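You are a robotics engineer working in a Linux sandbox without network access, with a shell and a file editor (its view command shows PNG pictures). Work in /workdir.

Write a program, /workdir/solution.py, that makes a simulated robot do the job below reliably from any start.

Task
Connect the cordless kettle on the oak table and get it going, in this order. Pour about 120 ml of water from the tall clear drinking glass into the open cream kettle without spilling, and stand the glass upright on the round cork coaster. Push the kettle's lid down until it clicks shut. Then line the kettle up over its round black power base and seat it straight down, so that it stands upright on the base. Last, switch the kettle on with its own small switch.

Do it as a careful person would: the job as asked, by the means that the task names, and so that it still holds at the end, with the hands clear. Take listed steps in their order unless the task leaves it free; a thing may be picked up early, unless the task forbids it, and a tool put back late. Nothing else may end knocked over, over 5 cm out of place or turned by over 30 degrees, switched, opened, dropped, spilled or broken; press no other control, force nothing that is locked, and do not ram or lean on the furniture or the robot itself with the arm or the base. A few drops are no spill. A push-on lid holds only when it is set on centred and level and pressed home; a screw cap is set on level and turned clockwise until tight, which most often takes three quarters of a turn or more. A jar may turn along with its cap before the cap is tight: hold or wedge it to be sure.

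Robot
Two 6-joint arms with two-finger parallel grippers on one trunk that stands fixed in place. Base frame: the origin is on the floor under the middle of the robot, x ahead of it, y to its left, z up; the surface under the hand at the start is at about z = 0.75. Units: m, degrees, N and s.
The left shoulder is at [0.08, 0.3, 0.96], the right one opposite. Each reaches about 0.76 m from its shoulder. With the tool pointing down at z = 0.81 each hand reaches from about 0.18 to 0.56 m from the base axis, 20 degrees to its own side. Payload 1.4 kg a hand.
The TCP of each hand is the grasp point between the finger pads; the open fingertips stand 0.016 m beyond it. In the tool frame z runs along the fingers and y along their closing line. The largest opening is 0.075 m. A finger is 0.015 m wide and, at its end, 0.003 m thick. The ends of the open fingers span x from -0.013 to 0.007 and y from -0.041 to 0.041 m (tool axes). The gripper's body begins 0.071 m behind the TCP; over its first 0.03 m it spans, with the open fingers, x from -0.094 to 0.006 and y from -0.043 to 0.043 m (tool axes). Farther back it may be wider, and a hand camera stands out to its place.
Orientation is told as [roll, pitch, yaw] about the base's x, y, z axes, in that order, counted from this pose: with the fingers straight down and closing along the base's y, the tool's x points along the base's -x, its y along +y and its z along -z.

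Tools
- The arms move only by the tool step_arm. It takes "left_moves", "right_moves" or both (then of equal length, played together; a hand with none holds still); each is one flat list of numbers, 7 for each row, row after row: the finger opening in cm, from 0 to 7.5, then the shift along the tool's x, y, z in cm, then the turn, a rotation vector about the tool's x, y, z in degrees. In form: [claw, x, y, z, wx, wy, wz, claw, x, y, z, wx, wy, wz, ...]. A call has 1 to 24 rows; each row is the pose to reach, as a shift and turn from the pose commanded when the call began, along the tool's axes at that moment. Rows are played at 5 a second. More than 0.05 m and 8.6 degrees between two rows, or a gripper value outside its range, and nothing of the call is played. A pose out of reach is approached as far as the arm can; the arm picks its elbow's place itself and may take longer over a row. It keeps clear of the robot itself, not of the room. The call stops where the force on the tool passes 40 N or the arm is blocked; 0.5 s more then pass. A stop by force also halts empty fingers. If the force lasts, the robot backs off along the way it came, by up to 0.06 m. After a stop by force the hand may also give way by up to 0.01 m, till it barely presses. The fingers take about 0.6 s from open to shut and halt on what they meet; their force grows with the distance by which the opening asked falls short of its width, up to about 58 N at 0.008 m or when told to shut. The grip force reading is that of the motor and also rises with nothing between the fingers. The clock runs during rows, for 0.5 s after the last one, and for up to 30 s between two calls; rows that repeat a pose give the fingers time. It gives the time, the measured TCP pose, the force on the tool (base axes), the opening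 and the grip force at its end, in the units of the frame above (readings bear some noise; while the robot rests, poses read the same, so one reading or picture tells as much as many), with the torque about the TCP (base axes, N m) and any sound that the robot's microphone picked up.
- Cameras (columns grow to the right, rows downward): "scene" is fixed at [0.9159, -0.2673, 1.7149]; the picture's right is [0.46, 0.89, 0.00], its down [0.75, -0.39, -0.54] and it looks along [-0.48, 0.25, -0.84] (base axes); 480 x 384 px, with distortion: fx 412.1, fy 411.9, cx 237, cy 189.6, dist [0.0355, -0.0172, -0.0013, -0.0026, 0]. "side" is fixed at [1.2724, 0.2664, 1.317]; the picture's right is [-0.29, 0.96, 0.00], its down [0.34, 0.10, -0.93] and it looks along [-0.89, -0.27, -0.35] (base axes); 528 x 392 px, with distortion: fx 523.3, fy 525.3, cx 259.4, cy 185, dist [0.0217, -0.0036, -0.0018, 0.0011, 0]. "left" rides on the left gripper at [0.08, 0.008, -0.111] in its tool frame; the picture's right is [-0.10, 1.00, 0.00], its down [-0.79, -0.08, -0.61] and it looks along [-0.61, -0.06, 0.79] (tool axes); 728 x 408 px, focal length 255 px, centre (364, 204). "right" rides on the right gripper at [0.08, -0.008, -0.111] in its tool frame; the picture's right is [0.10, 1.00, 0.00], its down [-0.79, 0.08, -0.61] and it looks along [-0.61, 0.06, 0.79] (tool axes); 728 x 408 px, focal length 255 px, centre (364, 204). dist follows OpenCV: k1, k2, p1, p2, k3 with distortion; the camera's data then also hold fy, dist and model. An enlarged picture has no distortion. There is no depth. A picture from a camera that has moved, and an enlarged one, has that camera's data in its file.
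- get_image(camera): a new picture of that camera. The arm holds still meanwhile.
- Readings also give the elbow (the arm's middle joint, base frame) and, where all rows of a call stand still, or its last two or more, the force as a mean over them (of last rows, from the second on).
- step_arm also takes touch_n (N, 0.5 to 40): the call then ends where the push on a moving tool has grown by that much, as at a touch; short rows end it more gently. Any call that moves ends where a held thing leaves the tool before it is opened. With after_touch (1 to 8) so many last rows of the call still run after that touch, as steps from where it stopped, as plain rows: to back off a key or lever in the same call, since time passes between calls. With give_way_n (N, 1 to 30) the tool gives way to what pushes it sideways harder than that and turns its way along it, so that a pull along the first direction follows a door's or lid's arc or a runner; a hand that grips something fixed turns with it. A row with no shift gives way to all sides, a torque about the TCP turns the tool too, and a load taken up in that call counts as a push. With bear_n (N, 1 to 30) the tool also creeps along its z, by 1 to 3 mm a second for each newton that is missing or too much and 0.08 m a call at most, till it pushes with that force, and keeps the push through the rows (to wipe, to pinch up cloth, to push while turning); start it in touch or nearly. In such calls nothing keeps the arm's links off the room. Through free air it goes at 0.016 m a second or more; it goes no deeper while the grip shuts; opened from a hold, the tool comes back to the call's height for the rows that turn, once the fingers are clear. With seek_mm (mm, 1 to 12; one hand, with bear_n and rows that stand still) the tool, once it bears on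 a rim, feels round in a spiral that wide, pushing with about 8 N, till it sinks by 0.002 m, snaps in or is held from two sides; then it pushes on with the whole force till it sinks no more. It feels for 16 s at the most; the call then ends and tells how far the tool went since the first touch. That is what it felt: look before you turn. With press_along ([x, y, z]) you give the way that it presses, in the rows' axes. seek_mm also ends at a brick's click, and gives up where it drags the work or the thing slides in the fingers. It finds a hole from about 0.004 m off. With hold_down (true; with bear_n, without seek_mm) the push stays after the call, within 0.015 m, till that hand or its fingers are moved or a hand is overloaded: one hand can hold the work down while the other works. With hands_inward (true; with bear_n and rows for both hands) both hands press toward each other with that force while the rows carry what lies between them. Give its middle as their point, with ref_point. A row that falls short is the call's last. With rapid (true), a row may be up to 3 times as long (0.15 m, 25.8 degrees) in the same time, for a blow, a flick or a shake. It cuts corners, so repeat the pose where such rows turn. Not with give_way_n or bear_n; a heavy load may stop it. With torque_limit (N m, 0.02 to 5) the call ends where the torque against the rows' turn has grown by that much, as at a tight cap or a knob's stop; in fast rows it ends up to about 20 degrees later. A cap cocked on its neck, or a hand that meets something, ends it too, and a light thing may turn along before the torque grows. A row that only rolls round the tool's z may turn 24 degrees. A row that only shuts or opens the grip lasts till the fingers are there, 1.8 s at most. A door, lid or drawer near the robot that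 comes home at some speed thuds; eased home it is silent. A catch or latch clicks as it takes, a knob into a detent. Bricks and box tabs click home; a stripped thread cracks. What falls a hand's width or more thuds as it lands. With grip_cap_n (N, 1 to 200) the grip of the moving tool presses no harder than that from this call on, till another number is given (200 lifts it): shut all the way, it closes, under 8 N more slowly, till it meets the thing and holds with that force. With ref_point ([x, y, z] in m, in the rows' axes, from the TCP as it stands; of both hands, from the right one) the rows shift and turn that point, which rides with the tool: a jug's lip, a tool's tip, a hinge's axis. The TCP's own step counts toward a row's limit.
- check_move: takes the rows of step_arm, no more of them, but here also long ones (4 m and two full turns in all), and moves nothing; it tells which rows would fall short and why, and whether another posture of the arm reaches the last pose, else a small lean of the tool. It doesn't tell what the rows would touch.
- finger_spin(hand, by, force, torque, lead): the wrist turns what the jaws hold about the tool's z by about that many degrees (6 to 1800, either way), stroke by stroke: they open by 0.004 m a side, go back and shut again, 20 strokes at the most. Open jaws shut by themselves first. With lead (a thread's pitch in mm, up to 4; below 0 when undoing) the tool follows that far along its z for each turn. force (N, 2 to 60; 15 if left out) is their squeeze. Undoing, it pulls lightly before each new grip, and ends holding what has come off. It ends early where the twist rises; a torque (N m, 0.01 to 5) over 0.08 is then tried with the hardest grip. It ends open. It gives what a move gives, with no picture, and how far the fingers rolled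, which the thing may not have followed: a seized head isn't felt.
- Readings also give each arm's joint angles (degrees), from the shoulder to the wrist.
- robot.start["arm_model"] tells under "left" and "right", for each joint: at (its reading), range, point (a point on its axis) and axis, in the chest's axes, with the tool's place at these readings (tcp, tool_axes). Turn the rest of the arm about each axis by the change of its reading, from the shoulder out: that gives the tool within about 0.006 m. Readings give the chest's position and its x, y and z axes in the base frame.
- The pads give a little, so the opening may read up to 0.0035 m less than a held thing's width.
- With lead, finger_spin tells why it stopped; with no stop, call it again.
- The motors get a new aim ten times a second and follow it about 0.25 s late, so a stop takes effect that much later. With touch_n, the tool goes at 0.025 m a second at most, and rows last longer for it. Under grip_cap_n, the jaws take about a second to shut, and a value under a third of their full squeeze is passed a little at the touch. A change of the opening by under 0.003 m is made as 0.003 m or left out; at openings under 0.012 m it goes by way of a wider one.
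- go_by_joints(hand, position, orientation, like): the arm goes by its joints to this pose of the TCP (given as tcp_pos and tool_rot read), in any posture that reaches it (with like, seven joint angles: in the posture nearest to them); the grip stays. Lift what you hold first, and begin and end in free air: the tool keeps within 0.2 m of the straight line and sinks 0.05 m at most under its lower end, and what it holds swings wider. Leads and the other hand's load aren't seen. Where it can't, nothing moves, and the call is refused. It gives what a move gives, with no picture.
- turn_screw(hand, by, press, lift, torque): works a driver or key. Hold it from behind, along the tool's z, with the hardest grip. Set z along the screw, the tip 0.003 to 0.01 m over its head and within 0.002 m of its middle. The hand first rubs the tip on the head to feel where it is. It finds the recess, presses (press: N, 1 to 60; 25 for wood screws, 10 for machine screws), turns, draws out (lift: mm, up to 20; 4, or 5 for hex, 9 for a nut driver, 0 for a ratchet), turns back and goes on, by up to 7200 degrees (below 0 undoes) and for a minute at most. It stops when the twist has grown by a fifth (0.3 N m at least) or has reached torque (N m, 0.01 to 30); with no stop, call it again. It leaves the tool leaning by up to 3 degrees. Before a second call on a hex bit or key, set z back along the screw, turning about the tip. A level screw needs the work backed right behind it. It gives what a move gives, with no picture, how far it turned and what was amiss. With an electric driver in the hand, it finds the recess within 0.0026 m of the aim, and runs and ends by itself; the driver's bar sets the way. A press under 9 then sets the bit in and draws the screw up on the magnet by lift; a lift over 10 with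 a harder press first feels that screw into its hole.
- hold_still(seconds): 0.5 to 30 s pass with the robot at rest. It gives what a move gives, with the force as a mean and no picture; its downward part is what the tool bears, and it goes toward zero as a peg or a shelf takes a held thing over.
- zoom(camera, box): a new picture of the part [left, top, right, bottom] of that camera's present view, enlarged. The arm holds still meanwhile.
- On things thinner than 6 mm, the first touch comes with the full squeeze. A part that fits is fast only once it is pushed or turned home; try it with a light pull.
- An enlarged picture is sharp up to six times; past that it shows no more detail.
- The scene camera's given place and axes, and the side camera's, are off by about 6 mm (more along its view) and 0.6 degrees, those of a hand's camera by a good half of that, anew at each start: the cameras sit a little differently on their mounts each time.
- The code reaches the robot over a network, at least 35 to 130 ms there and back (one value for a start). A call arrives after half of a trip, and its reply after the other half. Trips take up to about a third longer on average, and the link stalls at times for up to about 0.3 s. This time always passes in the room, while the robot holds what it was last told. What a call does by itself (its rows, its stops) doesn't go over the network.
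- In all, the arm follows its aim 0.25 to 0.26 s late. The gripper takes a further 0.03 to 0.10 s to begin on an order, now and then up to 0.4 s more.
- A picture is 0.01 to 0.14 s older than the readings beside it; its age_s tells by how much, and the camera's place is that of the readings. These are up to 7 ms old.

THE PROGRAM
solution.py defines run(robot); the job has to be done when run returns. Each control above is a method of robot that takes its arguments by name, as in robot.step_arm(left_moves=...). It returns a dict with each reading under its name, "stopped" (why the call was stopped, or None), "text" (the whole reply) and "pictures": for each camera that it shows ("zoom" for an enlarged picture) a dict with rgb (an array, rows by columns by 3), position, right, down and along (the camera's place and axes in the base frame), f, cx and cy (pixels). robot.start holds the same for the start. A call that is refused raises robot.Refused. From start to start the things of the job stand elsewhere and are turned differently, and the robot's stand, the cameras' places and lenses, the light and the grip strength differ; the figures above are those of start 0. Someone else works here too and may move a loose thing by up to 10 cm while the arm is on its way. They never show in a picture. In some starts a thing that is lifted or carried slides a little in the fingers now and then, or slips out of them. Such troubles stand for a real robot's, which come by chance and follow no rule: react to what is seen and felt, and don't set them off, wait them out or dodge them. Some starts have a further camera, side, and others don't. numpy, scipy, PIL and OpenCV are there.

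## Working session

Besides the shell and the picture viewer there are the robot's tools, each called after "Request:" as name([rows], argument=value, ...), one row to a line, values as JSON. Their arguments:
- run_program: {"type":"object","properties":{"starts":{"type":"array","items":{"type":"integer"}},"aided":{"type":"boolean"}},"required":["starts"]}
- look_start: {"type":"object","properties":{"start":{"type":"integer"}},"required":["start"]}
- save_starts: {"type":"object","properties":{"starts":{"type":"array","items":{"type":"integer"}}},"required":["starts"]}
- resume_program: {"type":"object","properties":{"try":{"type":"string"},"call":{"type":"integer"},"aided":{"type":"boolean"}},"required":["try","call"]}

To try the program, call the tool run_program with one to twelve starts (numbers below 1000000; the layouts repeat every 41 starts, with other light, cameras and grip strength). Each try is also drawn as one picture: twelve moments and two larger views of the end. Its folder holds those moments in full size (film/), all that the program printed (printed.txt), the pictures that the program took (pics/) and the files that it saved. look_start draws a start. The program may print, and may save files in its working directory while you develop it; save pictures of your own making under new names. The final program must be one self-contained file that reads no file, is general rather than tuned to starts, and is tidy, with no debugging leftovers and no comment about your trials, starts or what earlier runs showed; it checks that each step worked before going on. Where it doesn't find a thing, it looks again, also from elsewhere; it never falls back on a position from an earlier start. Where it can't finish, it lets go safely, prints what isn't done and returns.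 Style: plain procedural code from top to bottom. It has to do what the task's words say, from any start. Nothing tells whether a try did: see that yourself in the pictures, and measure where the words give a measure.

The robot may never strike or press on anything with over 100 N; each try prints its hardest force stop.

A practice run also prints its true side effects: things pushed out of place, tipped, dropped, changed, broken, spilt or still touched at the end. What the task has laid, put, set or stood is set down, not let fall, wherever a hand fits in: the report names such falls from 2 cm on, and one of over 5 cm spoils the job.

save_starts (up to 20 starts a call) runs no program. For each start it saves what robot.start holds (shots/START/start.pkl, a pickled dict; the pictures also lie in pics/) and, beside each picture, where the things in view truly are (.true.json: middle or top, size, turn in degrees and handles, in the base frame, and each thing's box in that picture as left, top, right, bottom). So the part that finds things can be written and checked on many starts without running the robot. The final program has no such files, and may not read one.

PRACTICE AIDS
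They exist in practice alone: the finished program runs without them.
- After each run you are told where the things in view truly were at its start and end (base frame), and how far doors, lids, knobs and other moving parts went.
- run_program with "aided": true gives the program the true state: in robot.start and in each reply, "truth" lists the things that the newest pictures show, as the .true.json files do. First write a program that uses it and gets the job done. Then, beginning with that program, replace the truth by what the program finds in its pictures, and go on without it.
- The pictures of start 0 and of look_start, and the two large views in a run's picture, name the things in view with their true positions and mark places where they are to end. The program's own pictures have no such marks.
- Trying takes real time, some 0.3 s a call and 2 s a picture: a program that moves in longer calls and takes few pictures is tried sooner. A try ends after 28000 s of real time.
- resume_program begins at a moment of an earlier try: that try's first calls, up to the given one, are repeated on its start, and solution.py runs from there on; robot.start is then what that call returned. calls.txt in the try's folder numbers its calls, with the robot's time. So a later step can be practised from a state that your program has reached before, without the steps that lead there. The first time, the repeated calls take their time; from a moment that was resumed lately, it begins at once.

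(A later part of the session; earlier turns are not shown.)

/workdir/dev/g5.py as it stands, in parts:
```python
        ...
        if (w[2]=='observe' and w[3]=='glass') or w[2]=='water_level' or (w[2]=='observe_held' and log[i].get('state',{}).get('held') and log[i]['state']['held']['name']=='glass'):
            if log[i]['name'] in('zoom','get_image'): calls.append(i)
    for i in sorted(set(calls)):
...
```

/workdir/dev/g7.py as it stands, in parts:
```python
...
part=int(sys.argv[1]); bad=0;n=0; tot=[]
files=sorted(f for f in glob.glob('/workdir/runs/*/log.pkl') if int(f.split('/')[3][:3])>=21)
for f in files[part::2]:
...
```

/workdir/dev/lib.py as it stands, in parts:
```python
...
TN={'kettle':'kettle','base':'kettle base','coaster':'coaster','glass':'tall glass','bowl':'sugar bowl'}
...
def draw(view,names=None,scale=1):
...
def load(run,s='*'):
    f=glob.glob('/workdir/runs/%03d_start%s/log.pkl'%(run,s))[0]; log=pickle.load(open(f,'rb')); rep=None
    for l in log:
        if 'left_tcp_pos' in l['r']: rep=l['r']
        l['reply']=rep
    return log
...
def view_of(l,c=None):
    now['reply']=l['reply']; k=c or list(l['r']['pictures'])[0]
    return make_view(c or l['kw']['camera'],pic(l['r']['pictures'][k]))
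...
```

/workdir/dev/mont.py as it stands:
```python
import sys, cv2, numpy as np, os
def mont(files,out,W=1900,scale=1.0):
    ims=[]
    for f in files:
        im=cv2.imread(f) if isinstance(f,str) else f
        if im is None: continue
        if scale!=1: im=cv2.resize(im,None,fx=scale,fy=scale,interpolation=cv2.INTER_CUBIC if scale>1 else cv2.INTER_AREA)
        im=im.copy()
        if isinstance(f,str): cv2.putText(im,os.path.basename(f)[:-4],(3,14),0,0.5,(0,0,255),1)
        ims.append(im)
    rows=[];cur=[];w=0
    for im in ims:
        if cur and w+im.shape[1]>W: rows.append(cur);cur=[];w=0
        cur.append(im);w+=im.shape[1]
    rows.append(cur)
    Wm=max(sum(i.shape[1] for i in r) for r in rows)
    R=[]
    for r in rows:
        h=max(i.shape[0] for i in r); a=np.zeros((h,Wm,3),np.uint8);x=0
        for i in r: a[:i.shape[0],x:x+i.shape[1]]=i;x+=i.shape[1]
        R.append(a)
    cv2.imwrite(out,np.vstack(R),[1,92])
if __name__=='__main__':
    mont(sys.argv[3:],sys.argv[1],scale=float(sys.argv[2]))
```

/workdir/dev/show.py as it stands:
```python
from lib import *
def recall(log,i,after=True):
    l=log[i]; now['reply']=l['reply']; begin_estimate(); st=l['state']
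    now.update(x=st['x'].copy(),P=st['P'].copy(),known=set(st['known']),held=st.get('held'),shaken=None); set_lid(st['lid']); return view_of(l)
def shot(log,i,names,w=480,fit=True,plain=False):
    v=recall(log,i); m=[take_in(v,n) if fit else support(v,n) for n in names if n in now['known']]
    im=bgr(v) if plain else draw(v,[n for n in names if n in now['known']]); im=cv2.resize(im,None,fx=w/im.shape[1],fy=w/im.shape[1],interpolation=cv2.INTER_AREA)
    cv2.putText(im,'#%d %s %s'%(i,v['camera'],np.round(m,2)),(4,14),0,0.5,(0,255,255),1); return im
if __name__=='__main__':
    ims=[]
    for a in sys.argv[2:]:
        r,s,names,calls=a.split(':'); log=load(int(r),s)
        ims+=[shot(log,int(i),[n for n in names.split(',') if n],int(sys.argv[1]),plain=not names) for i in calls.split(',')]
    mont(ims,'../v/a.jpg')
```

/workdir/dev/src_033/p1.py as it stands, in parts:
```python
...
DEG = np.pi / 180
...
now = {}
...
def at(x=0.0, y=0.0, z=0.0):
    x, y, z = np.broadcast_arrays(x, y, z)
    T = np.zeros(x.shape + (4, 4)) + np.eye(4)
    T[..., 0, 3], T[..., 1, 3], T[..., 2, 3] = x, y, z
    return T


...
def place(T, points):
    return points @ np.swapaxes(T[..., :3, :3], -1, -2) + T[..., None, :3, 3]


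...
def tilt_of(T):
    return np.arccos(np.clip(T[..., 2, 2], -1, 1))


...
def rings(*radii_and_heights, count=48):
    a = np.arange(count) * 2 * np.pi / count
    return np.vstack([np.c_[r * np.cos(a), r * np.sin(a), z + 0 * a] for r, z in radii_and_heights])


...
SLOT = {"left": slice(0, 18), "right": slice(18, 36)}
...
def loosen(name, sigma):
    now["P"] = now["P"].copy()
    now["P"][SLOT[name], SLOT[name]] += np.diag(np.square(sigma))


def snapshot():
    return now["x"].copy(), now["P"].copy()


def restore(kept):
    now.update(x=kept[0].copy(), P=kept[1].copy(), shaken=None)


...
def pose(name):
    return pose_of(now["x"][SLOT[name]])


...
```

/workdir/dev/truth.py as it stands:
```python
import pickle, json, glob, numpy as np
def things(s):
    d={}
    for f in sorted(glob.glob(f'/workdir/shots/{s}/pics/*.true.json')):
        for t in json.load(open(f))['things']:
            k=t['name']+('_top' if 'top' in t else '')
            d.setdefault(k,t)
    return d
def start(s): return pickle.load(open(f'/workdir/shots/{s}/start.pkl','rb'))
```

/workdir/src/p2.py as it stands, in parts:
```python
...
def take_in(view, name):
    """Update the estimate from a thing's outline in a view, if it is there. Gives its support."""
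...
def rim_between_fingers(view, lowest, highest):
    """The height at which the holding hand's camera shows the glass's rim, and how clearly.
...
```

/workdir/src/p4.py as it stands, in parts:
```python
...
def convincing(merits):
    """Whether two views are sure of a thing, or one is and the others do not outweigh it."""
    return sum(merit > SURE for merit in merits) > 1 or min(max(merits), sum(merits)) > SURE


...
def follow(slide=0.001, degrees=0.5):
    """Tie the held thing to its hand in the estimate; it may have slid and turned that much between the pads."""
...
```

Request:
run_program(starts=[840955,156185,503579,634288], aided=true)

```text
start 840955: the program ran to its end; ended at 353 s after 280 calls; force stops 0; side effects: none; picture: runs/049_start840955/film.png
truly, at the start (base frame, m): tall glass middle [0.568, -0.156, 0.838], turned 10.0 degrees; kettle middle [0.526, -0.002, 0.848], turned 10.0 degrees; coaster middle [0.668, -0.271, 0.753], turned 95.0 degrees; kettle lid middle [0.547, 0.003, 1.006], turned to 81.8 degrees (shut 0.0, open 82.0); kettle base top [0.491, 0.348, 0.767], turned 58.0 degrees; kettle switch middle [0.566, -0.093, 0.772], turned to 0.0 degrees (shut 0.0, open 14.0); sugar bowl lid middle [0.48, -0.36, 0.826], turned 90.0 degrees; sugar bowl middle [0.48, -0.36, 0.782], turned 90.0 degrees; kettle base middle [0.491, 0.348, 0.761], turned 58.0 degrees; kettle plug middle [0.47, 0.508, 0.89], turned 0.0 degrees; kettle base cord middle [0.448, 0.48, 0.776]; water jug middle [0.5, -0.6, 0.855], turned 120.0 degrees; upholstery button middle [0.725, -0.39, 0.758], turned 90.0 degrees; iron plug middle [0.72, 0.508, 0.89], turned 0.0 degrees; upholstery button middle [0.72, -0.5, 0.758], turned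 90.0 degrees; upholstery button middle [0.77, -0.45, 0.758], turned 90.0 degrees
truly, at the end (base frame, m): tall glass middle [0.661, -0.271, 0.844], turned -29.0 degrees; kettle middle [0.475, 0.321, 0.864], turned -119.0 degrees; coaster middle [0.668, -0.271, 0.753], turned 95.0 degrees; kettle lid middle [0.489, 0.346, 0.965], turned to -0.0 degrees (shut 0.0, open 82.0); kettle base top [0.491, 0.348, 0.767], turned 58.0 degrees; kettle switch middle [0.38, 0.347, 0.779], turned to 14.0 degrees (shut 0.0, open 14.0); sugar bowl lid middle [0.48, -0.36, 0.826], turned 90.0 degrees; kettle plug middle [0.47, 0.508, 0.89], turned 0.0 degrees; sugar bowl middle [0.48, -0.36, 0.782], turned 90.0 degrees; kettle base middle [0.491, 0.348, 0.761], turned 58.0 degrees; kettle base cord middle [0.448, 0.48, 0.776]
truly, parts that move: kettle lid turns from 0 (shut) to 82 (open) degrees: 81.8 at the start, -0 to 81.8 on the way, -0 at the end; kettle switch turns from 0 (shut) to 14 (open) degrees: 0 at the start, 0 to 14 on the way, 14 at the end; iron heat dial turns from 0 (shut) to 270 (open) degrees: 0 at the start, 0 to 0 on the way, 0 at the end
The water's level does not show clearly; it is reckoned from what was seen before and the glass's tilt.
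Poured about 123 ml.
All steps are done.
calls 280 sim 352.9 real 826 cpu 57 MB 290

start 156185: the program ran to its end; ended at 270 s after 227 calls; force stops 0; side effects: none; picture: runs/049_start156185/film.png
truly, at the start (base frame, m): tall glass middle [0.333, -0.128, 0.838], turned -140.0 degrees; kettle middle [0.468, 0.035, 0.848], turned -4.0 degrees; coaster middle [0.476, -0.135, 0.753], turned -103.0 degrees; kettle lid middle [0.49, 0.034, 1.006], turned to 81.8 degrees (shut 0.0, open 82.0); kettle base top [0.443, 0.325, 0.767], turned 13.0 degrees; kettle switch middle [0.485, -0.063, 0.772], turned to 0.0 degrees (shut 0.0, open 14.0); sugar bowl lid middle [0.33, -0.31, 0.826], turned 90.0 degrees; sugar bowl middle [0.33, -0.31, 0.782], turned 90.0 degrees; kettle base middle [0.443, 0.325, 0.761], turned 13.0 degrees; kettle base cord middle [0.423, 0.473, 0.793]; upholstery button middle [0.575, -0.34, 0.758], turned 90.0 degrees; kettle plug middle [0.32, 0.558, 0.89], turned 0.0 degrees; upholstery button middle [0.57, -0.45, 0.758], turned 90.0 degrees; water jug middle [0.35, -0.55, 0.855], turned 120.0 degrees; upholstery button middle [0.62, -0.4, 0.758], turned 90.0 degrees; iron plug middle [0.57, 0.558, 0.89], turned 0.0 degrees
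truly, at the end (base frame, m): tall glass middle [0.476, -0.136, 0.844], turned -166.0 degrees; kettle middle [0.419, 0.299, 0.864], turned -124.0 degrees; coaster middle [0.476, -0.135, 0.753], turned -103.0 degrees; kettle lid middle [0.436, 0.322, 0.965], turned to -0.0 degrees (shut 0.0, open 82.0); kettle base top [0.443, 0.325, 0.767], turned 13.0 degrees; kettle switch middle [0.327, 0.333, 0.779], turned to 14.0 degrees (shut 0.0, open 14.0); sugar bowl lid middle [0.33, -0.31, 0.826], turned 90.0 degrees; sugar bowl middle [0.33, -0.31, 0.782], turned 90.0 degrees; kettle plug middle [0.32, 0.558, 0.89], turned 0.0 degrees; kettle base middle [0.443, 0.325, 0.761], turned 13.0 degrees; water jug middle [0.35, -0.55, 0.855], turned 120.0 degrees; kettle base cord middle [0.423, 0.473, 0.793]
truly, parts that move: kettle lid turns from 0 (shut) to 82 (open) degrees: 81.8 at the start, -0 to 82 on the way, -0 at the end; kettle switch turns from 0 (shut) to 14 (open) degrees: 0 at the start, 0 to 14 on the way, 14 at the end; dial turns from 0 (shut) to 355 (open) degrees: 0 at the start, 0 to 0 on the way, 0 at the end; iron heat dial turns from 0 (shut) to 270 (open) degrees: 0 at the start, 0 to 0 on the way, 0 at the end
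Poured about 117 ml.
All steps are done.
calls 227 sim 269.9 real 554 cpu 46 MB 282

start 503579: the program ran to its end; ended at 316 s after 239 calls; force stops 0; side effects: none; picture: runs/049_start503579/film.png
truly, at the start (base frame, m): tall glass middle [0.378, -0.253, 0.838], turned -25.0 degrees; kettle middle [0.476, -0.035, 0.848], turned -160.0 degrees; coaster middle [0.519, -0.244, 0.753], turned 26.0 degrees; kettle lid middle [0.456, -0.043, 1.006], turned to 81.8 degrees (shut 0.0, open 82.0); kettle base top [0.39, 0.251, 0.767], turned 60.0 degrees; kettle switch middle [0.421, 0.048, 0.772], turned to 0.0 degrees (shut 0.0, open 14.0); kettle base middle [0.39, 0.251, 0.761], turned 60.0 degrees; sugar bowl lid middle [0.38, -0.36, 0.826], turned 90.0 degrees; sugar bowl middle [0.38, -0.36, 0.782], turned 90.0 degrees; kettle base cord middle [0.367, 0.45, 0.773]; upholstery button middle [0.625, -0.39, 0.758], turned 90.0 degrees; upholstery button middle [0.62, -0.5, 0.758], turned 90.0 degrees; iron plug middle [0.62, 0.508, 0.89], turned 0.0 degrees; armrest cover middle [0.77, -0.166, 0.765], its own corners [[0.894, -0.323, 0.765], [0.893, -0.029, 0.765], [0.666, -0.019, 0.769], [0.666, -0.311, 0.766]], 100% lying open; water jug middle [0.4, -0.6, 0.855], turned 120.0 degrees; pressing board middle [0.772, -0.17, 0.757], turned 90.0 degrees
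truly, at the end (base frame, m): tall glass middle [0.518, -0.247, 0.844], turned 22.0 degrees; kettle middle [0.362, 0.229, 0.864], turned -140.0 degrees; coaster middle [0.519, -0.244, 0.753], turned 26.0 degrees; kettle lid middle [0.384, 0.246, 0.965], turned to -0.0 degrees (shut 0.0, open 82.0); kettle base top [0.39, 0.251, 0.767], turned 60.0 degrees; kettle switch middle [0.283, 0.287, 0.778], turned to 14.0 degrees (shut 0.0, open 14.0); kettle plug middle [0.37, 0.508, 0.89], turned 0.0 degrees; sugar bowl lid middle [0.38, -0.36, 0.826], turned 90.0 degrees; sugar bowl middle [0.38, -0.36, 0.782], turned 90.0 degrees; kettle base middle [0.39, 0.251, 0.761], turned 60.0 degrees; kettle base cord middle [0.367, 0.45, 0.773]; water jug middle [0.4, -0.6, 0.855], turned 120.0 degrees
truly, parts that move: kettle lid turns from 0 (shut) to 82 (open) degrees: 81.8 at the start, -0 to 81.9 on the way, -0 at the end; kettle switch turns from 0 (shut) to 14 (open) degrees: 0 at the start, 0 to 14 on the way, 14 at the end; iron heat dial turns from 0 (shut) to 270 (open) degrees: 0 at the start, 0 to 0 on the way, 0 at the end
Poured about 124 ml.
All steps are done.
calls 239 sim 315.7 real 640 cpu 45 MB 280

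start 634288: the program ran to its end; ended at 282 s after 223 calls; force stops 0; side effects: none; picture: runs/049_start634288/film.png
truly, at the start (base frame, m): tall glass middle [0.484, -0.204, 0.838], turned -64.0 degrees; kettle middle [0.598, -0.005, 0.848], turned -125.0 degrees; coaster middle [0.671, -0.246, 0.753], turned 16.0 degrees; kettle lid middle [0.586, -0.023, 1.006], turned to 81.8 degrees (shut 0.0, open 82.0); kettle base top [0.544, 0.295, 0.767], turned 96.0 degrees; kettle switch middle [0.505, 0.032, 0.772], turned to 0.0 degrees (shut 0.0, open 14.0); sugar bowl lid middle [0.53, -0.41, 0.826], turned 90.0 degrees; kettle base middle [0.544, 0.295, 0.761], turned 96.0 degrees; kettle plug middle [0.52, 0.458, 0.89], turned 0.0 degrees; kettle base cord middle [0.483, 0.436, 0.773]; sugar bowl middle [0.53, -0.41, 0.782], turned 90.0 degrees; water jug middle [0.55, -0.65, 0.855], turned 120.0 degrees; iron plug middle [0.77, 0.458, 0.89], turned 0.0 degrees; upholstery button middle [0.775, -0.44, 0.758], turned 90.0 degrees
truly, at the end (base frame, m): tall glass middle [0.67, -0.246, 0.844], turned -112.0 degrees; kettle middle [0.527, 0.27, 0.864], turned -124.0 degrees; coaster middle [0.671, -0.246, 0.753], turned 16.0 degrees; kettle lid middle [0.543, 0.293, 0.965], turned to -0.0 degrees (shut 0.0, open 82.0); kettle base top [0.544, 0.295, 0.767], turned 96.0 degrees; kettle switch middle [0.435, 0.304, 0.779], turned to 14.0 degrees (shut 0.0, open 14.0); kettle plug middle [0.52, 0.458, 0.89], turned 0.0 degrees; sugar bowl lid middle [0.53, -0.41, 0.826], turned 90.0 degrees; kettle base cord middle [0.483, 0.436, 0.773]; sugar bowl middle [0.53, -0.41, 0.782], turned 90.0 degrees; kettle base middle [0.544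, 0.295, 0.761], turned 96.0 degrees
truly, parts that move: kettle lid turns from 0 (shut) to 82 (open) degrees: 81.8 at the start, -0 to 82 on the way, -0 at the end; kettle switch turns from 0 (shut) to 14 (open) degrees: 0 at the start, 0 to 14 on the way, 14 at the end; iron heat dial turns from 0 (shut) to 270 (open) degrees: 0 at the start, 0 to 0 on the way, 0 at the end
Poured about 139 ml.
All steps are done.
calls 223 sim 282.5 real 539 cpu 51 MB 277
```

```bash
cd /workdir; for s in 840955 634288 503579 156185; do echo == $s; grep "find glass\|level\|tip_glass" runs/049_start$s/trace.txt | cut -c1-130 | sed 's/water_level/wl/' | awk '{ $2=""; printf "%s;", $0 } /level_in_hand|tip_glass|find/ {print ""}'; done; echo; grep -A30 "tip_glass" runs/049_start634288/trace.txt | grep "observe_held\|rim_betw" | head -8 | cut -c1-190
```

```text
== 840955
#17  find glass True sc:0.49 sc:0.45 le:0.00 ri:0.08 ri:0.25 si:0.35 si:0.35 est [ 0.562 -0.153 0.75 ] y-0 t0.0 | true err [-6;
#22  wl right 78.8 clear 0.00;#23  wl left 0.0 clear 0.00;#24  wl scene 79.5 clear 0.00;#25  wl side 78.8 clear 0.00;#29  wl left 67.1 clear 0.51;#90  wl left 60.8 clear -0.04;#91  wl scene 69.8 clear -0.09;#92  wl side 70.5 clear -0.04;#97  wl left 68.7 clear -0.01;#98  wl scene 67.3 clear -0.11;#99  wl side 60.6 clear -0.04;#104  wl left 65.3 clear 0.00;#105  wl scene 69.7 clear -0.08;#106  wl side 71.6 clear -0.03;#106  level_in_hand 67.1 (expected 67.1);
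#118  tip_glass [116. -45. 87.3] tipped 87.6 predicted 22.9;
#123  wl left 40.7 clear 0.00;#124  wl scene 40.9 clear 0.00;#125  wl side 41.7 clear 0.00;#130  wl left 40.3 clear 0.00;#131  wl scene 39.8 clear 0.00;#132  wl side 41.1 clear 0.00;#137  wl left 28.9 clear 0.01;#138  wl scene 40.7 clear 0.35;#138  level_in_hand 40.7 (expected 34.5);
#150  tip_glass [116. -45. 88.2] tipped 88.3 predicted 20.9;
#155  wl left 33.2 clear 0.31;#155  level_in_hand 33.2 (expected 27.1);
#167  tip_glass [130. -55. 88.5] tipped 88.5 predicted 20.5;
#172  wl left 25.2 clear 0.06;#173  wl scene 21.9 clear 0.01;#174  wl side 26.7 clear 0.33;#174  level_in_hand 26.7 (expected 22.1);
#186  tip_glass [130. -55. 89.4] tipped 89.5 predicted 19.2;
#191  wl left 35.9 clear 0.01;#192  wl scene 17.6 clear 0.32;#192  level_in_hand 17.6 (expected 20.5);
== 634288
#17  find glass True si:0.36 le:-0.09 ri:0.34 ri:0.44 sc:0.53 sc:0.53 si:0.38 si:0.39 est [ 0.486 -0.205 0.75 ] y-0 t0.0 | tru;
#22  wl right 77.4 clear 0.00;#23  wl left 77.1 clear 0.00;#24  wl scene 76.4 clear 0.00;#25  wl side 76.3 clear 0.00;#28  wl left 78.0 clear 0.80;#88  wl left 74.0 clear 0.35;#88  level_in_hand 74.0 (expected 78.0);
#98  tip_glass [109. -55. 85.6] tipped 85.8 predicted 30.2;
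#103  wl left 28.9 clear 0.00;#104  wl scene 34.6 clear 0.00;#105  wl side 33.6 clear 0.00;#110  wl left 29.1 clear 0.00;#111  wl scene 33.8 clear 0.00;#112  wl side 33.5 clear 0.00;#117  wl left 33.6 clear 0.44;#117  level_in_hand 33.6 (expected 31.0);
#127  tip_glass [109. -55. 87.1] tipped 87.2 predicted 26.2;
#132  wl left 17.9 clear 0.28;#132  level_in_hand 17.9 (expected 33.9);
== 503579
#17  find glass True sc:0.50 sc:0.48 le:0.17 ri:0.50 ri:0.52 si:0.15 si:0.09 est [ 0.379 -0.256 0.75 ] y-0 t0.0 | true err [ 1;
#22  wl right 82.2 clear 0.00;#23  wl left 82.2 clear 0.00;#24  wl scene 79.6 clear 0.00;#25  wl side 83.4 clear 0.00;#29  wl left 82.6 clear 0.41;#72  wl left 81.5 clear 0.66;#72  level_in_hand 81.5 (expected 82.6);
#82  tip_glass [116. -45. 84.] tipped 84.1 predicted 37.8;
#87  wl left 47.2 clear 0.00;#88  wl scene 43.5 clear 0.00;#89  wl side 48.1 clear 0.00;#94  wl left 46.8 clear 0.00;#95  wl scene 43.8 clear 0.00;#96  wl side 0.0 clear -1.00;#101  wl left 47.9 clear 0.21;#102  wl scene 44.6 clear 0.47;#102  level_in_hand 44.6 (expected 42.9);
#112  tip_glass [116. -45. 84.9] tipped 84.8 predicted 35.3;
#117  wl left 47.2 clear 0.35;#117  level_in_hand 47.2 (expected 45.9);
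#127  tip_glass [123. -55. 85.] tipped 85.0 predicted 34.8;
#132  wl left 37.4 clear 0.35;#132  level_in_hand 37.4 (expected 35.6);
#142  tip_glass [123. -55. 85.6] tipped 85.6 predicted 33.7;
#147  wl left 31.7 clear 0.47;#147  level_in_hand 31.7 (expected 34.1);
== 156185
#17  find glass True sc:0.54 sc:0.51 le:0.30 ri:0.44 ri:0.45 si:0.27 si:0.28 est [ 0.328 -0.129 0.75 ] y0 t0.0 | true err [-5.;
#22  wl right 79.7 clear 0.00;#23  wl left 79.9 clear 0.00;#24  wl scene 79.4 clear 0.00;#25  wl side 80.9 clear 0.00;#29  wl left 80.1 clear 0.45;#91  wl left 80.0 clear 0.29;#91  level_in_hand 80.0 (expected 80.1);
#101  tip_glass [116. -35. 84.3] tipped 84.5 predicted 36.0;
#106  wl left 35.8 clear 0.00;#107  wl scene 34.5 clear 0.00;#108  wl side 37.4 clear 0.00;#113  wl left 35.8 clear 0.00;#114  wl scene 36.3 clear 0.00;#115  wl side 37.5 clear 0.00;#120  wl left 37.9 clear 0.20;#121  wl scene 36.2 clear 0.12;#121  level_in_hand 37.9 (expected 37.1);
#131  tip_glass [116. -35. 85.5] tipped 85.5 predicted 32.5;
#136  wl left 32.7 clear 0.39;#136  level_in_hand 32.7 (expected 43.1);

#102 141s observe_held ri:0.00 le:0.41 grip [  5.  -2. 101.] down 22.0 roll -0.3 w 0.0584 est [ 0.413 -0.17   0.808] y60 t0.6 | true err [-2. -5.] foot 0.805 y-67 t1.0 age 0
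#109 148s observe_held ri:0.00 le:0.41 grip [  4.  -2. 101.] down 22.0 roll -0.2 w 0.0584 est [ 0.409 -0.22   0.806] y60 t0.4 | true err [-0. -5.] foot 0.804 y-67 t2.0 age 0
#116 154s observe_held ri:0.00 le:0.42 grip [  4.  -2. 103.] down 22.5 roll -0.3 w 0.0584 est [ 0.372 -0.128  0.81 ] y60 t1.0 | true err [-1. -0.] foot 0.808 y-67 t2.0 age 0
#131 180s observe_held ri:0.00 le:0.13 grip [  2.  -2. 102.] down 25.9 roll 0.3 w 0.0584 est [ 0.417 -0.164  0.809] y59 t3.3 | true err [ 1. -3.] foot 0.795 y-69 t9.0 age 0
#137 187s observe_held ri:0.06 le:0.24 grip [ -0.  -2. 105.] down 28.5 roll 0.5 w 0.0584 est [ 0.679 -0.239  0.789] y19 t3.8 | true err [3. 2.] foot 0.777 y-110 t7.0 age 0
```

```bash
cd /workdir/dev; cat > g8.py <<'E'
from show import *
log=load(49,634288); ims=[]
for i0,i1 in((130,131),(136,137)):
  vr=recall(log,i0); vl=view_of(log[i1]); held=now['held']=dict(log[i0]['state']['held']); 
  kept=snapshot(); t=log[i1]['truth']['tall glass']; print('true foot',t['foot_top_z'],'tilt',t['tilt'])
  print('rim',rim_between_fingers(vr,*held['grip'][2,3]+np.array([0.008,0.072])), held['grip'][2,3])
  for drop,slide,deg in((0,0.004,3),(0.005,0.012,8),(0.015,0.012,8),(0.035,0.012,8)):
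    restore(kept); loosen('right',np.r_[np.full(6,0.2*DEG),np.zeros(12)]); follow(slide,deg); now['x'][SLOT['glass']][2]-=drop
    m=[take_in(v,'glass') for v in(vr,vl)]; print(drop,np.round(m,2),pose('glass')[:3,3],round(tilt_of(pose('glass'))/DEG,1))
    if drop in(0,0.005): ims.append(draw(vl,['glass'])[:, 100:630])
  ims.append(cv2.resize(draw(vr,['glass']),None,fx=1,fy=1)[:, 100:630])
cv2.imwrite('../v/a.jpg',np.vstack([np.hstack(ims[:3]),np.hstack(ims[3:])]))
E
python g8.py
```

```text
true foot [0.795, 0.982] tilt 9
rim (np.float64(0.12217297840599356), np.float64(0.01126386614030235)) 0.10251647804084674
0 [0.   0.13] [ 0.417 -0.164  0.809] 3.3
0.005 [0.32 0.38] [ 0.421 -0.155  0.8  ] 8.6
0.015 [0.33 0.32] [ 0.421 -0.157  0.799] 6.1
0.035 [-0.05  0.4 ] [ 0.423 -0.164  0.792] 7.6
true foot [0.777, 0.962] tilt 7
rim (np.float64(0.17278149748200866), np.float64(0.08213379983719926)) 0.1019396810070291
0 [0.06 0.24] [ 0.679 -0.239  0.789] 3.8
0.005 [0.18 0.36] [ 0.686 -0.241  0.78 ] 6.1
0.015 [0.19 0.34] [ 0.686 -0.242  0.778] 5.7
0.035 [0.01 0.34] [ 0.687 -0.243  0.777] 6.0
```

View /workdir/v/a.jpg

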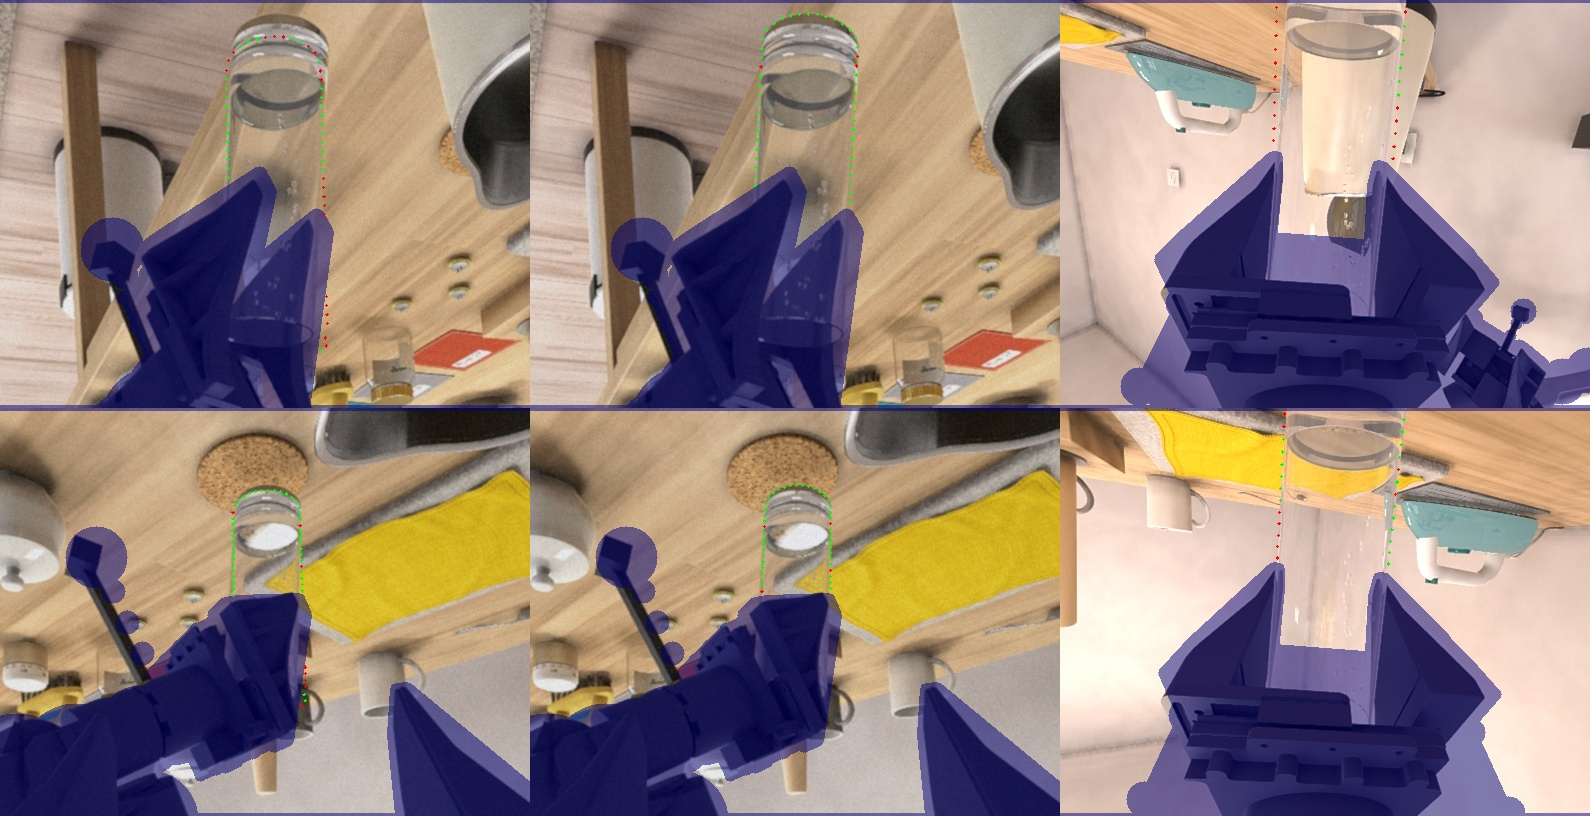

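```bash
cd /workdir/dev; cat > g9.py <<'E'
from show import *
import re
part=int(sys.argv[1]); out=[]
files=sorted(f for f in glob.glob('/workdir/runs/*/log.pkl') if int(f.split('/')[3][:3])>=41)
for f in files[part::2]:
    r=int(f.split('/')[3][:3]); s=f.split('start')[1].split('/')[0]; log=load(r,s)
    for l in open(f.replace('log.pkl','trace.txt')):
        w=l.split()
        if len(w)<4 or w[2]!='observe_held': continue
        i=int(w[0][1:]); k=i
        while log[k-1]['name'] in('zoom','get_image'): k-=1
        if log[i]['name'] not in('zoom','get_image'): continue
        recall(log,i); held=now['held']=dict(now['held']); views=[view_of(log[j]) for j in range(k,i+1)]; name=held['name']
        t=log[i]['truth'].get(TN[name])
        if t is None: continue
        kept=snapshot(); res=[]
        for drop,slide,deg in((0,0.004,3),(0.005,0.012,8),(0.035,0.012,8)):
            restore(kept); loosen(held['hand'],np.r_[np.full(6,0.2*DEG),np.zeros(12)]); follow(slide,deg); now['x'][SLOT[name]][2]-=drop
            m=[take_in(v,name) for v in views]; T=pose(name)
            c=(T@(at(0.0315,0,0.1) if name=='kettle' else at(z=0.088)))[:3,3]
            low=place(T,rings((0.03 if name=='glass' else 0.078,0)))[:,2].min()
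            res.append((m,convincing(m),(low-t['foot_top_z'][0])*1000,tilt_of(T)/DEG-t['tilt'],np.linalg.norm((c-t['centre'])[:2])*1000))
        out.append((name,r,s,i,res))
pickle.dump(out,open(f'g9_{part}.pkl','wb')); print(len(out))
E
export OMP_NUM_THREADS=1 OPENBLAS_NUM_THREADS=1; (timeout 570 python g9.py 0 > o1.txt 2>&1 &  timeout 570 python g9.py 1 > o2.txt 2>&1; wait); tail -n 3 o1.txt; tail -n 3 o2.txt
cat > g10.py <<'E'
from lib import *
D=pickle.load(open('g9_0.pkl','rb'))+pickle.load(open('g9_1.pkl','rb'))
for name in('glass','kettle'):
    S=[d for d in D if d[0]==name]; print(name,len(S))
    for h in(9,0.3,0.2,0.15,0.1,0.05,0):
        E=[];ch=0
        for d in S:
            sc=[sum(r[0])-h*k if r[1] else -99 for k,r in enumerate(d[4])]
            if max(sc)==-99: continue
            k=int(np.argmax(sc)); ch+=k>0; E.append(d[4][k][2:])
        E=np.abs(E); print(' handicap',h,'n',len(E),'wide',ch,'z',np.percentile(E[:,0],[50,95,99,100]).round(1),'tilt',np.percentile(E[:,1],[50,95,99,100]).round(1),'xy',np.percentile(E[:,2],[50,95,100]).round(1))
    for d in S:
        sc=[sum(r[0]) for r in d[4]]
        if max(sc[1:])>sc[0]+0.12 or abs(d[4][0][2])>8: print('  ',d[1:4],[(round(float(sum(r[0])),2),round(float(r[2])),round(float(r[3]))) for r in d[4]])
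E
python g10.py
```

```text
279
262
glass 270
 handicap 9 n 270 wide 0 z [ 2.6  6.9  9.1 12.7] tilt [0.5 1.5 2.4 5.7] xy [ 4.1  7.5 10.5]
 handicap 0.3 n 270 wide 19 z [ 2.5  6.6  9.1 20. ] tilt [0.5 1.4 2.3 3.2] xy [ 4.   7.5 10.5]
 handicap 0.2 n 270 wide 32 z [ 2.5  6.5  8.9 20. ] tilt [0.5 1.4 2.2 2.5] xy [ 4.1  7.5 10.5]
 handicap 0.15 n 270 wide 41 z [ 2.6  6.9  9.1 20. ] tilt [0.5 1.4 2.2 2.5] xy [ 4.1  7.5 11.5]
 handicap 0.1 n 270 wide 49 z [ 2.5  6.7  8.9 20. ] tilt [0.5 1.4 2.2 2.5] xy [ 4.1  7.6 11.5]
 handicap 0.05 n 270 wide 69 z [ 2.4  6.7 11.7 23.7] tilt [0.5 1.4 2.2 2.5] xy [ 4.1  7.7 11.5]
 handicap 0 n 270 wide 118 z [ 2.3  8.7 32.7 55.4] tilt [0.5 1.5 2.4 4. ] xy [ 4.1  7.7 11.5]
   (41, '130', 82) [(0.37, 3, 0), (0.38, 1, 1), (0.58, -1, 1)]
   (41, '79', 155) [(0.33, 9, 0), (0.33, 9, 0), (0.19, -37, -1)]
   (42, '53', 96) [(0.45, 3, -1), (0.86, 2, -1), (0.41, -9, 2)]
   (42, '53', 102) [(0.61, 4, -1), (0.74, 3, -1), (0.14, -35, -2)]
   (42, '55', 84) [(0.67, 1, -1), (0.85, 0, -1), (0.64, -2, 0)]
   (42, '58', 79) [(0.41, 3, -1), (0.81, 3, -1), (0.33, -39, -1)]
   (42, '58', 94) [(0.47, 4, 0), (0.77, 3, 0), (0.48, -38, 0)]
   (42, '60', 59) [(0.43, 3, 0), (0.63, 3, 0), (0.38, -1, 0)]
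   (43, '66', 84) [(0.48, 2, 1), (0.47, 2, 1), (0.68, -1, 1)]
   (43, '66', 99) [(0.73, 3, -2), (0.88, 3, -1), (0.56, -37, -1)]
   (43, '72', 85) [(0.33, 9, -1), (0.4, 6, -1), (0.62, 0, 0)]
   (44, '73', 106) [(0.45, 1, 0), (0.83, 2, 0), (0.43, -31, 0)]
   (44, '76', 85) [(0.47, 0, 0), (0.73, -2, 1), (0.38, -4, 1)]
   (44, '76', 100) [(0.43, 0, 0), (0.7, 0, 0), (0.34, -36, 0)]
   (44, '76', 121) [(0.75, 9, -1), (0.28, 3, 0), (-0.03, -25, -1)]
   (45, '33', 97) [(0.47, 8, -1), (0.22, -3, 0), (0.3, -12, -4)]
   (45, '88', 76) [(0.44, 1, -1), (0.93, 2, -1), (0.42, -37, 0)]
   (45, '88', 91) [(0.43, 2, -1), (0.87, 1, -1), (0.13, -62, 3)]
   (45, '88', 97) [(0.27, 6, 0), (0.54, 1, 0), (-0.15, -32, 0)]
   (49, '156185', 105) [(0.35, 0, 1), (0.52, 17, 0), (0.17, -44, 2)]
   (49, '634288', 102) [(0.41, 3, 0), (0.61, 6, -1), (0.4, -11, 2)]
   (49, '634288', 116) [(0.42, 1, -1), (0.64, 1, -1), (0.33, -12, 0)]
   (49, '634288', 131) [(0.13, 13, -6), (0.7, 0, 0), (0.35, -7, -1)]
   (49, '634288', 137) [(0.3, 10, -3), (0.54, 0, -1), (0.36, -4, -1)]
   (41, '114', 135) [(0.35, 6, 0), (0.16, -10, 3), (0.5, -24, -1)]
   (41, '114', 156) [(0.33, 3, 1), (0.56, -2, 0), (-0.12, -33, 1)]
   (41, '164', 106) [(0.46, 3, -1), (0.62, 4, -1), (0.37, 0, 0)]
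   (41, '164', 131) [(0.36, 7, 0), (0.34, 3, 0), (0.48, -1, 0)]
   (41, '52', 116) [(0.32, 3, 0), (0.44, -1, 1), (0.1, -48, -1)]
   (42, '41', 60) [(0.36, 3, 0), (0.75, 3, 0), (0.27, -56, 2)]
   (42, '41', 97) [(0.15, 6, -1), (0.57, 5, 0), (0.38, -31, 0)]
   (42, '41', 116) [(0.21, 3, -1), (0.64, 1, 0), (0.08, -5, 1)]
   (42, '41', 125) [(0.24, 8, 0), (0.61, 20, -1), (0.09, -43, 2)]
   (42, '57', 81) [(0.32, 0, 0), (0.73, 0, 0), (0.32, -1, 2)]
   (42, '57', 117) [(0.29, 1, -1), (0.47, 2, -1), (0.32, 2, 0)]
   (43, '65', 61) [(0.43, 1, 0), (0.43, 0, 0), (0.92, -3, 1)]
   (43, '65', 92) [(0.39, 2, 0), (0.54, 2, 0), (0.3, -40, 1)]
   (43, '65', 107) [(0.4, 3, 0), (0.43, 2, 1), (0.82, 0, 1)]
   (43, '65', 113) [(0.25, 4, -1), (0.6, 4, 1), (0.27, -40, 1)]
   (43, '67', 102) [(0.34, 2, 0), (0.62, 4, 0), (0.1, -40, 0)]
   (43, '71', 81) [(0.39, 3, 0), (0.81, 3, 0), (0.67, 0, 0)]
   (43, '71', 96) [(0.56, 2, -1), (0.75, 1, 0), (0.27, -43, 0)]
   (43, '75', 61) [(0.5, 2, 1), (0.65, 7, 2), (0.41, -35, 1)]
   (44, '74', 114) [(0.46, 4, -1), (0.63, 3, 0), (0.35, -38, 1)]
   (44, '77', 97) [(0.51, 2, -1), (0.5, 1, -1), (0.65, 0, -1)]
   (44, '80', 55) [(0.4, 2, 1), (0.67, 2, 0), (0.24, -34, 0)]
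   (44, '86', 119) [(0.31, 2, -1), (0.58, -3, 0), (0.51, -6, 0)]
   (45, '21', 102) [(0.66, 9, -1), (0.53, 5, 0), (0.07, -29, -1)]
   (45, '89', 82) [(0.34, 3, 0), (0.74, 4, 0), (0.55, 1, 0)]
   (45, '91', 97) [(0.48, 2, -2), (0.84, 0, -1), (0.54, -33, -1)]
   (45, '91', 112) [(0.46, 2, -1), (0.82, 2, -1), (0.34, -6, 1)]
   (48, '840955', 153) [(0.43, 1, 0), (0.44, 1, 0), (0.58, -2, 0)]
   (49, '503579', 116) [(0.44, 3, -1), (0.82, 1, -1), (0.35, -40, -1)]
   (49, '503579', 131) [(0.78, 2, -1), (0.9, 3, -1), (0.47, -5, 1)]
   (49, '840955', 154) [(0.46, 2, -1), (0.85, 2, -1), (0.37, -8, -1)]
   (49, '840955', 197) [(0.34, -3, 0), (0.64, -7, 0), (0.19, -15, 3)]
kettle 271
 handicap 9 n 270 wide 3 z [0.6 3.2 5.4 6.1] tilt [0.3 0.6 0.7 0.8] xy [ 3.6  8.8 11.5]
 handicap 0.3 n 270 wide 3 z [0.6 3.2 5.4 6.1] tilt [0.3 0.6 0.7 0.8] xy [ 3.6  8.8 11.5]
 handicap 0.2 n 270 wide 3 z [0.6 3.2 5.4 6.1] tilt [0.3 0.6 0.7 0.8] xy [ 3.6  8.8 11.5]
 handicap 0.15 n 270 wide 4 z [0.6 3.2 5.4 6.1] tilt [0.3 0.6 0.7 0.8] xy [ 3.6  8.8 11.5]
 handicap 0.1 n 270 wide 4 z [0.6 3.2 5.4 6.1] tilt [0.3 0.6 0.7 0.8] xy [ 3.6  8.8 11.5]
 handicap 0.05 n 270 wide 7 z [0.6 3.2 5.4 6.1] tilt [0.3 0.6 0.7 0.8] xy [ 3.6  8.8 11.5]
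 handicap 0 n 270 wide 197 z [0.7 2.9 4.9 5.9] tilt [0.3 0.6 0.8 1.2] xy [ 3.6  8.9 11.3]
   (42, '63', 150) [(0.99, 0, 0), (1.14, 0, 1), (0.92, 0, 0)]
   (43, '60', 157) [(-1.2, 63, 1), (0.84, 2, 1), (1.02, 1, 0)]
   (43, '60', 194) [(-0.88, 48, 2), (0.62, 1, 0), (0.49, -3, 0)]
   (44, '84', 142) [(-0.99, 62, -1), (0.57, 2, 0), (0.6, 2, -1)]
```

```bash
cd /workdir; ls; wc -l src/*; cat dev/mk.sh; cat dev/ed.py
```

```text
dev
pics
runs
shots
solution.py
src
start0
v
  360 src/p1.py
  421 src/p2.py
  283 src/p3.py
  264 src/p4.py
  671 src/p5.py
 1999 total
#!/bin/bash
cd /workdir; if [ "$1" = final ]; then cat src/p[1-9].py > solution.py; else cat src/p[1-9].py "$@" dev/harness.py > solution.py; fi; python -c "import ast;ast.parse(open('solution.py').read())"; wc -l solution.py
def path(f): return '/workdir/'+(f if '/' in f else 'src/%s.py'%f)
def sub(f, old, new):
    f=path(f); s=open(f).read(); assert s.count(old)==1,(f,s.count(old),old[:60]); open(f,'w').write(s.replace(old,new))
def between(f, a, b, new):
    f=path(f); s=open(f).read(); i=s.index(a); j=s.index(b,i) if b else len(s); open(f,'w').write(s[:i]+new+s[j:])
```

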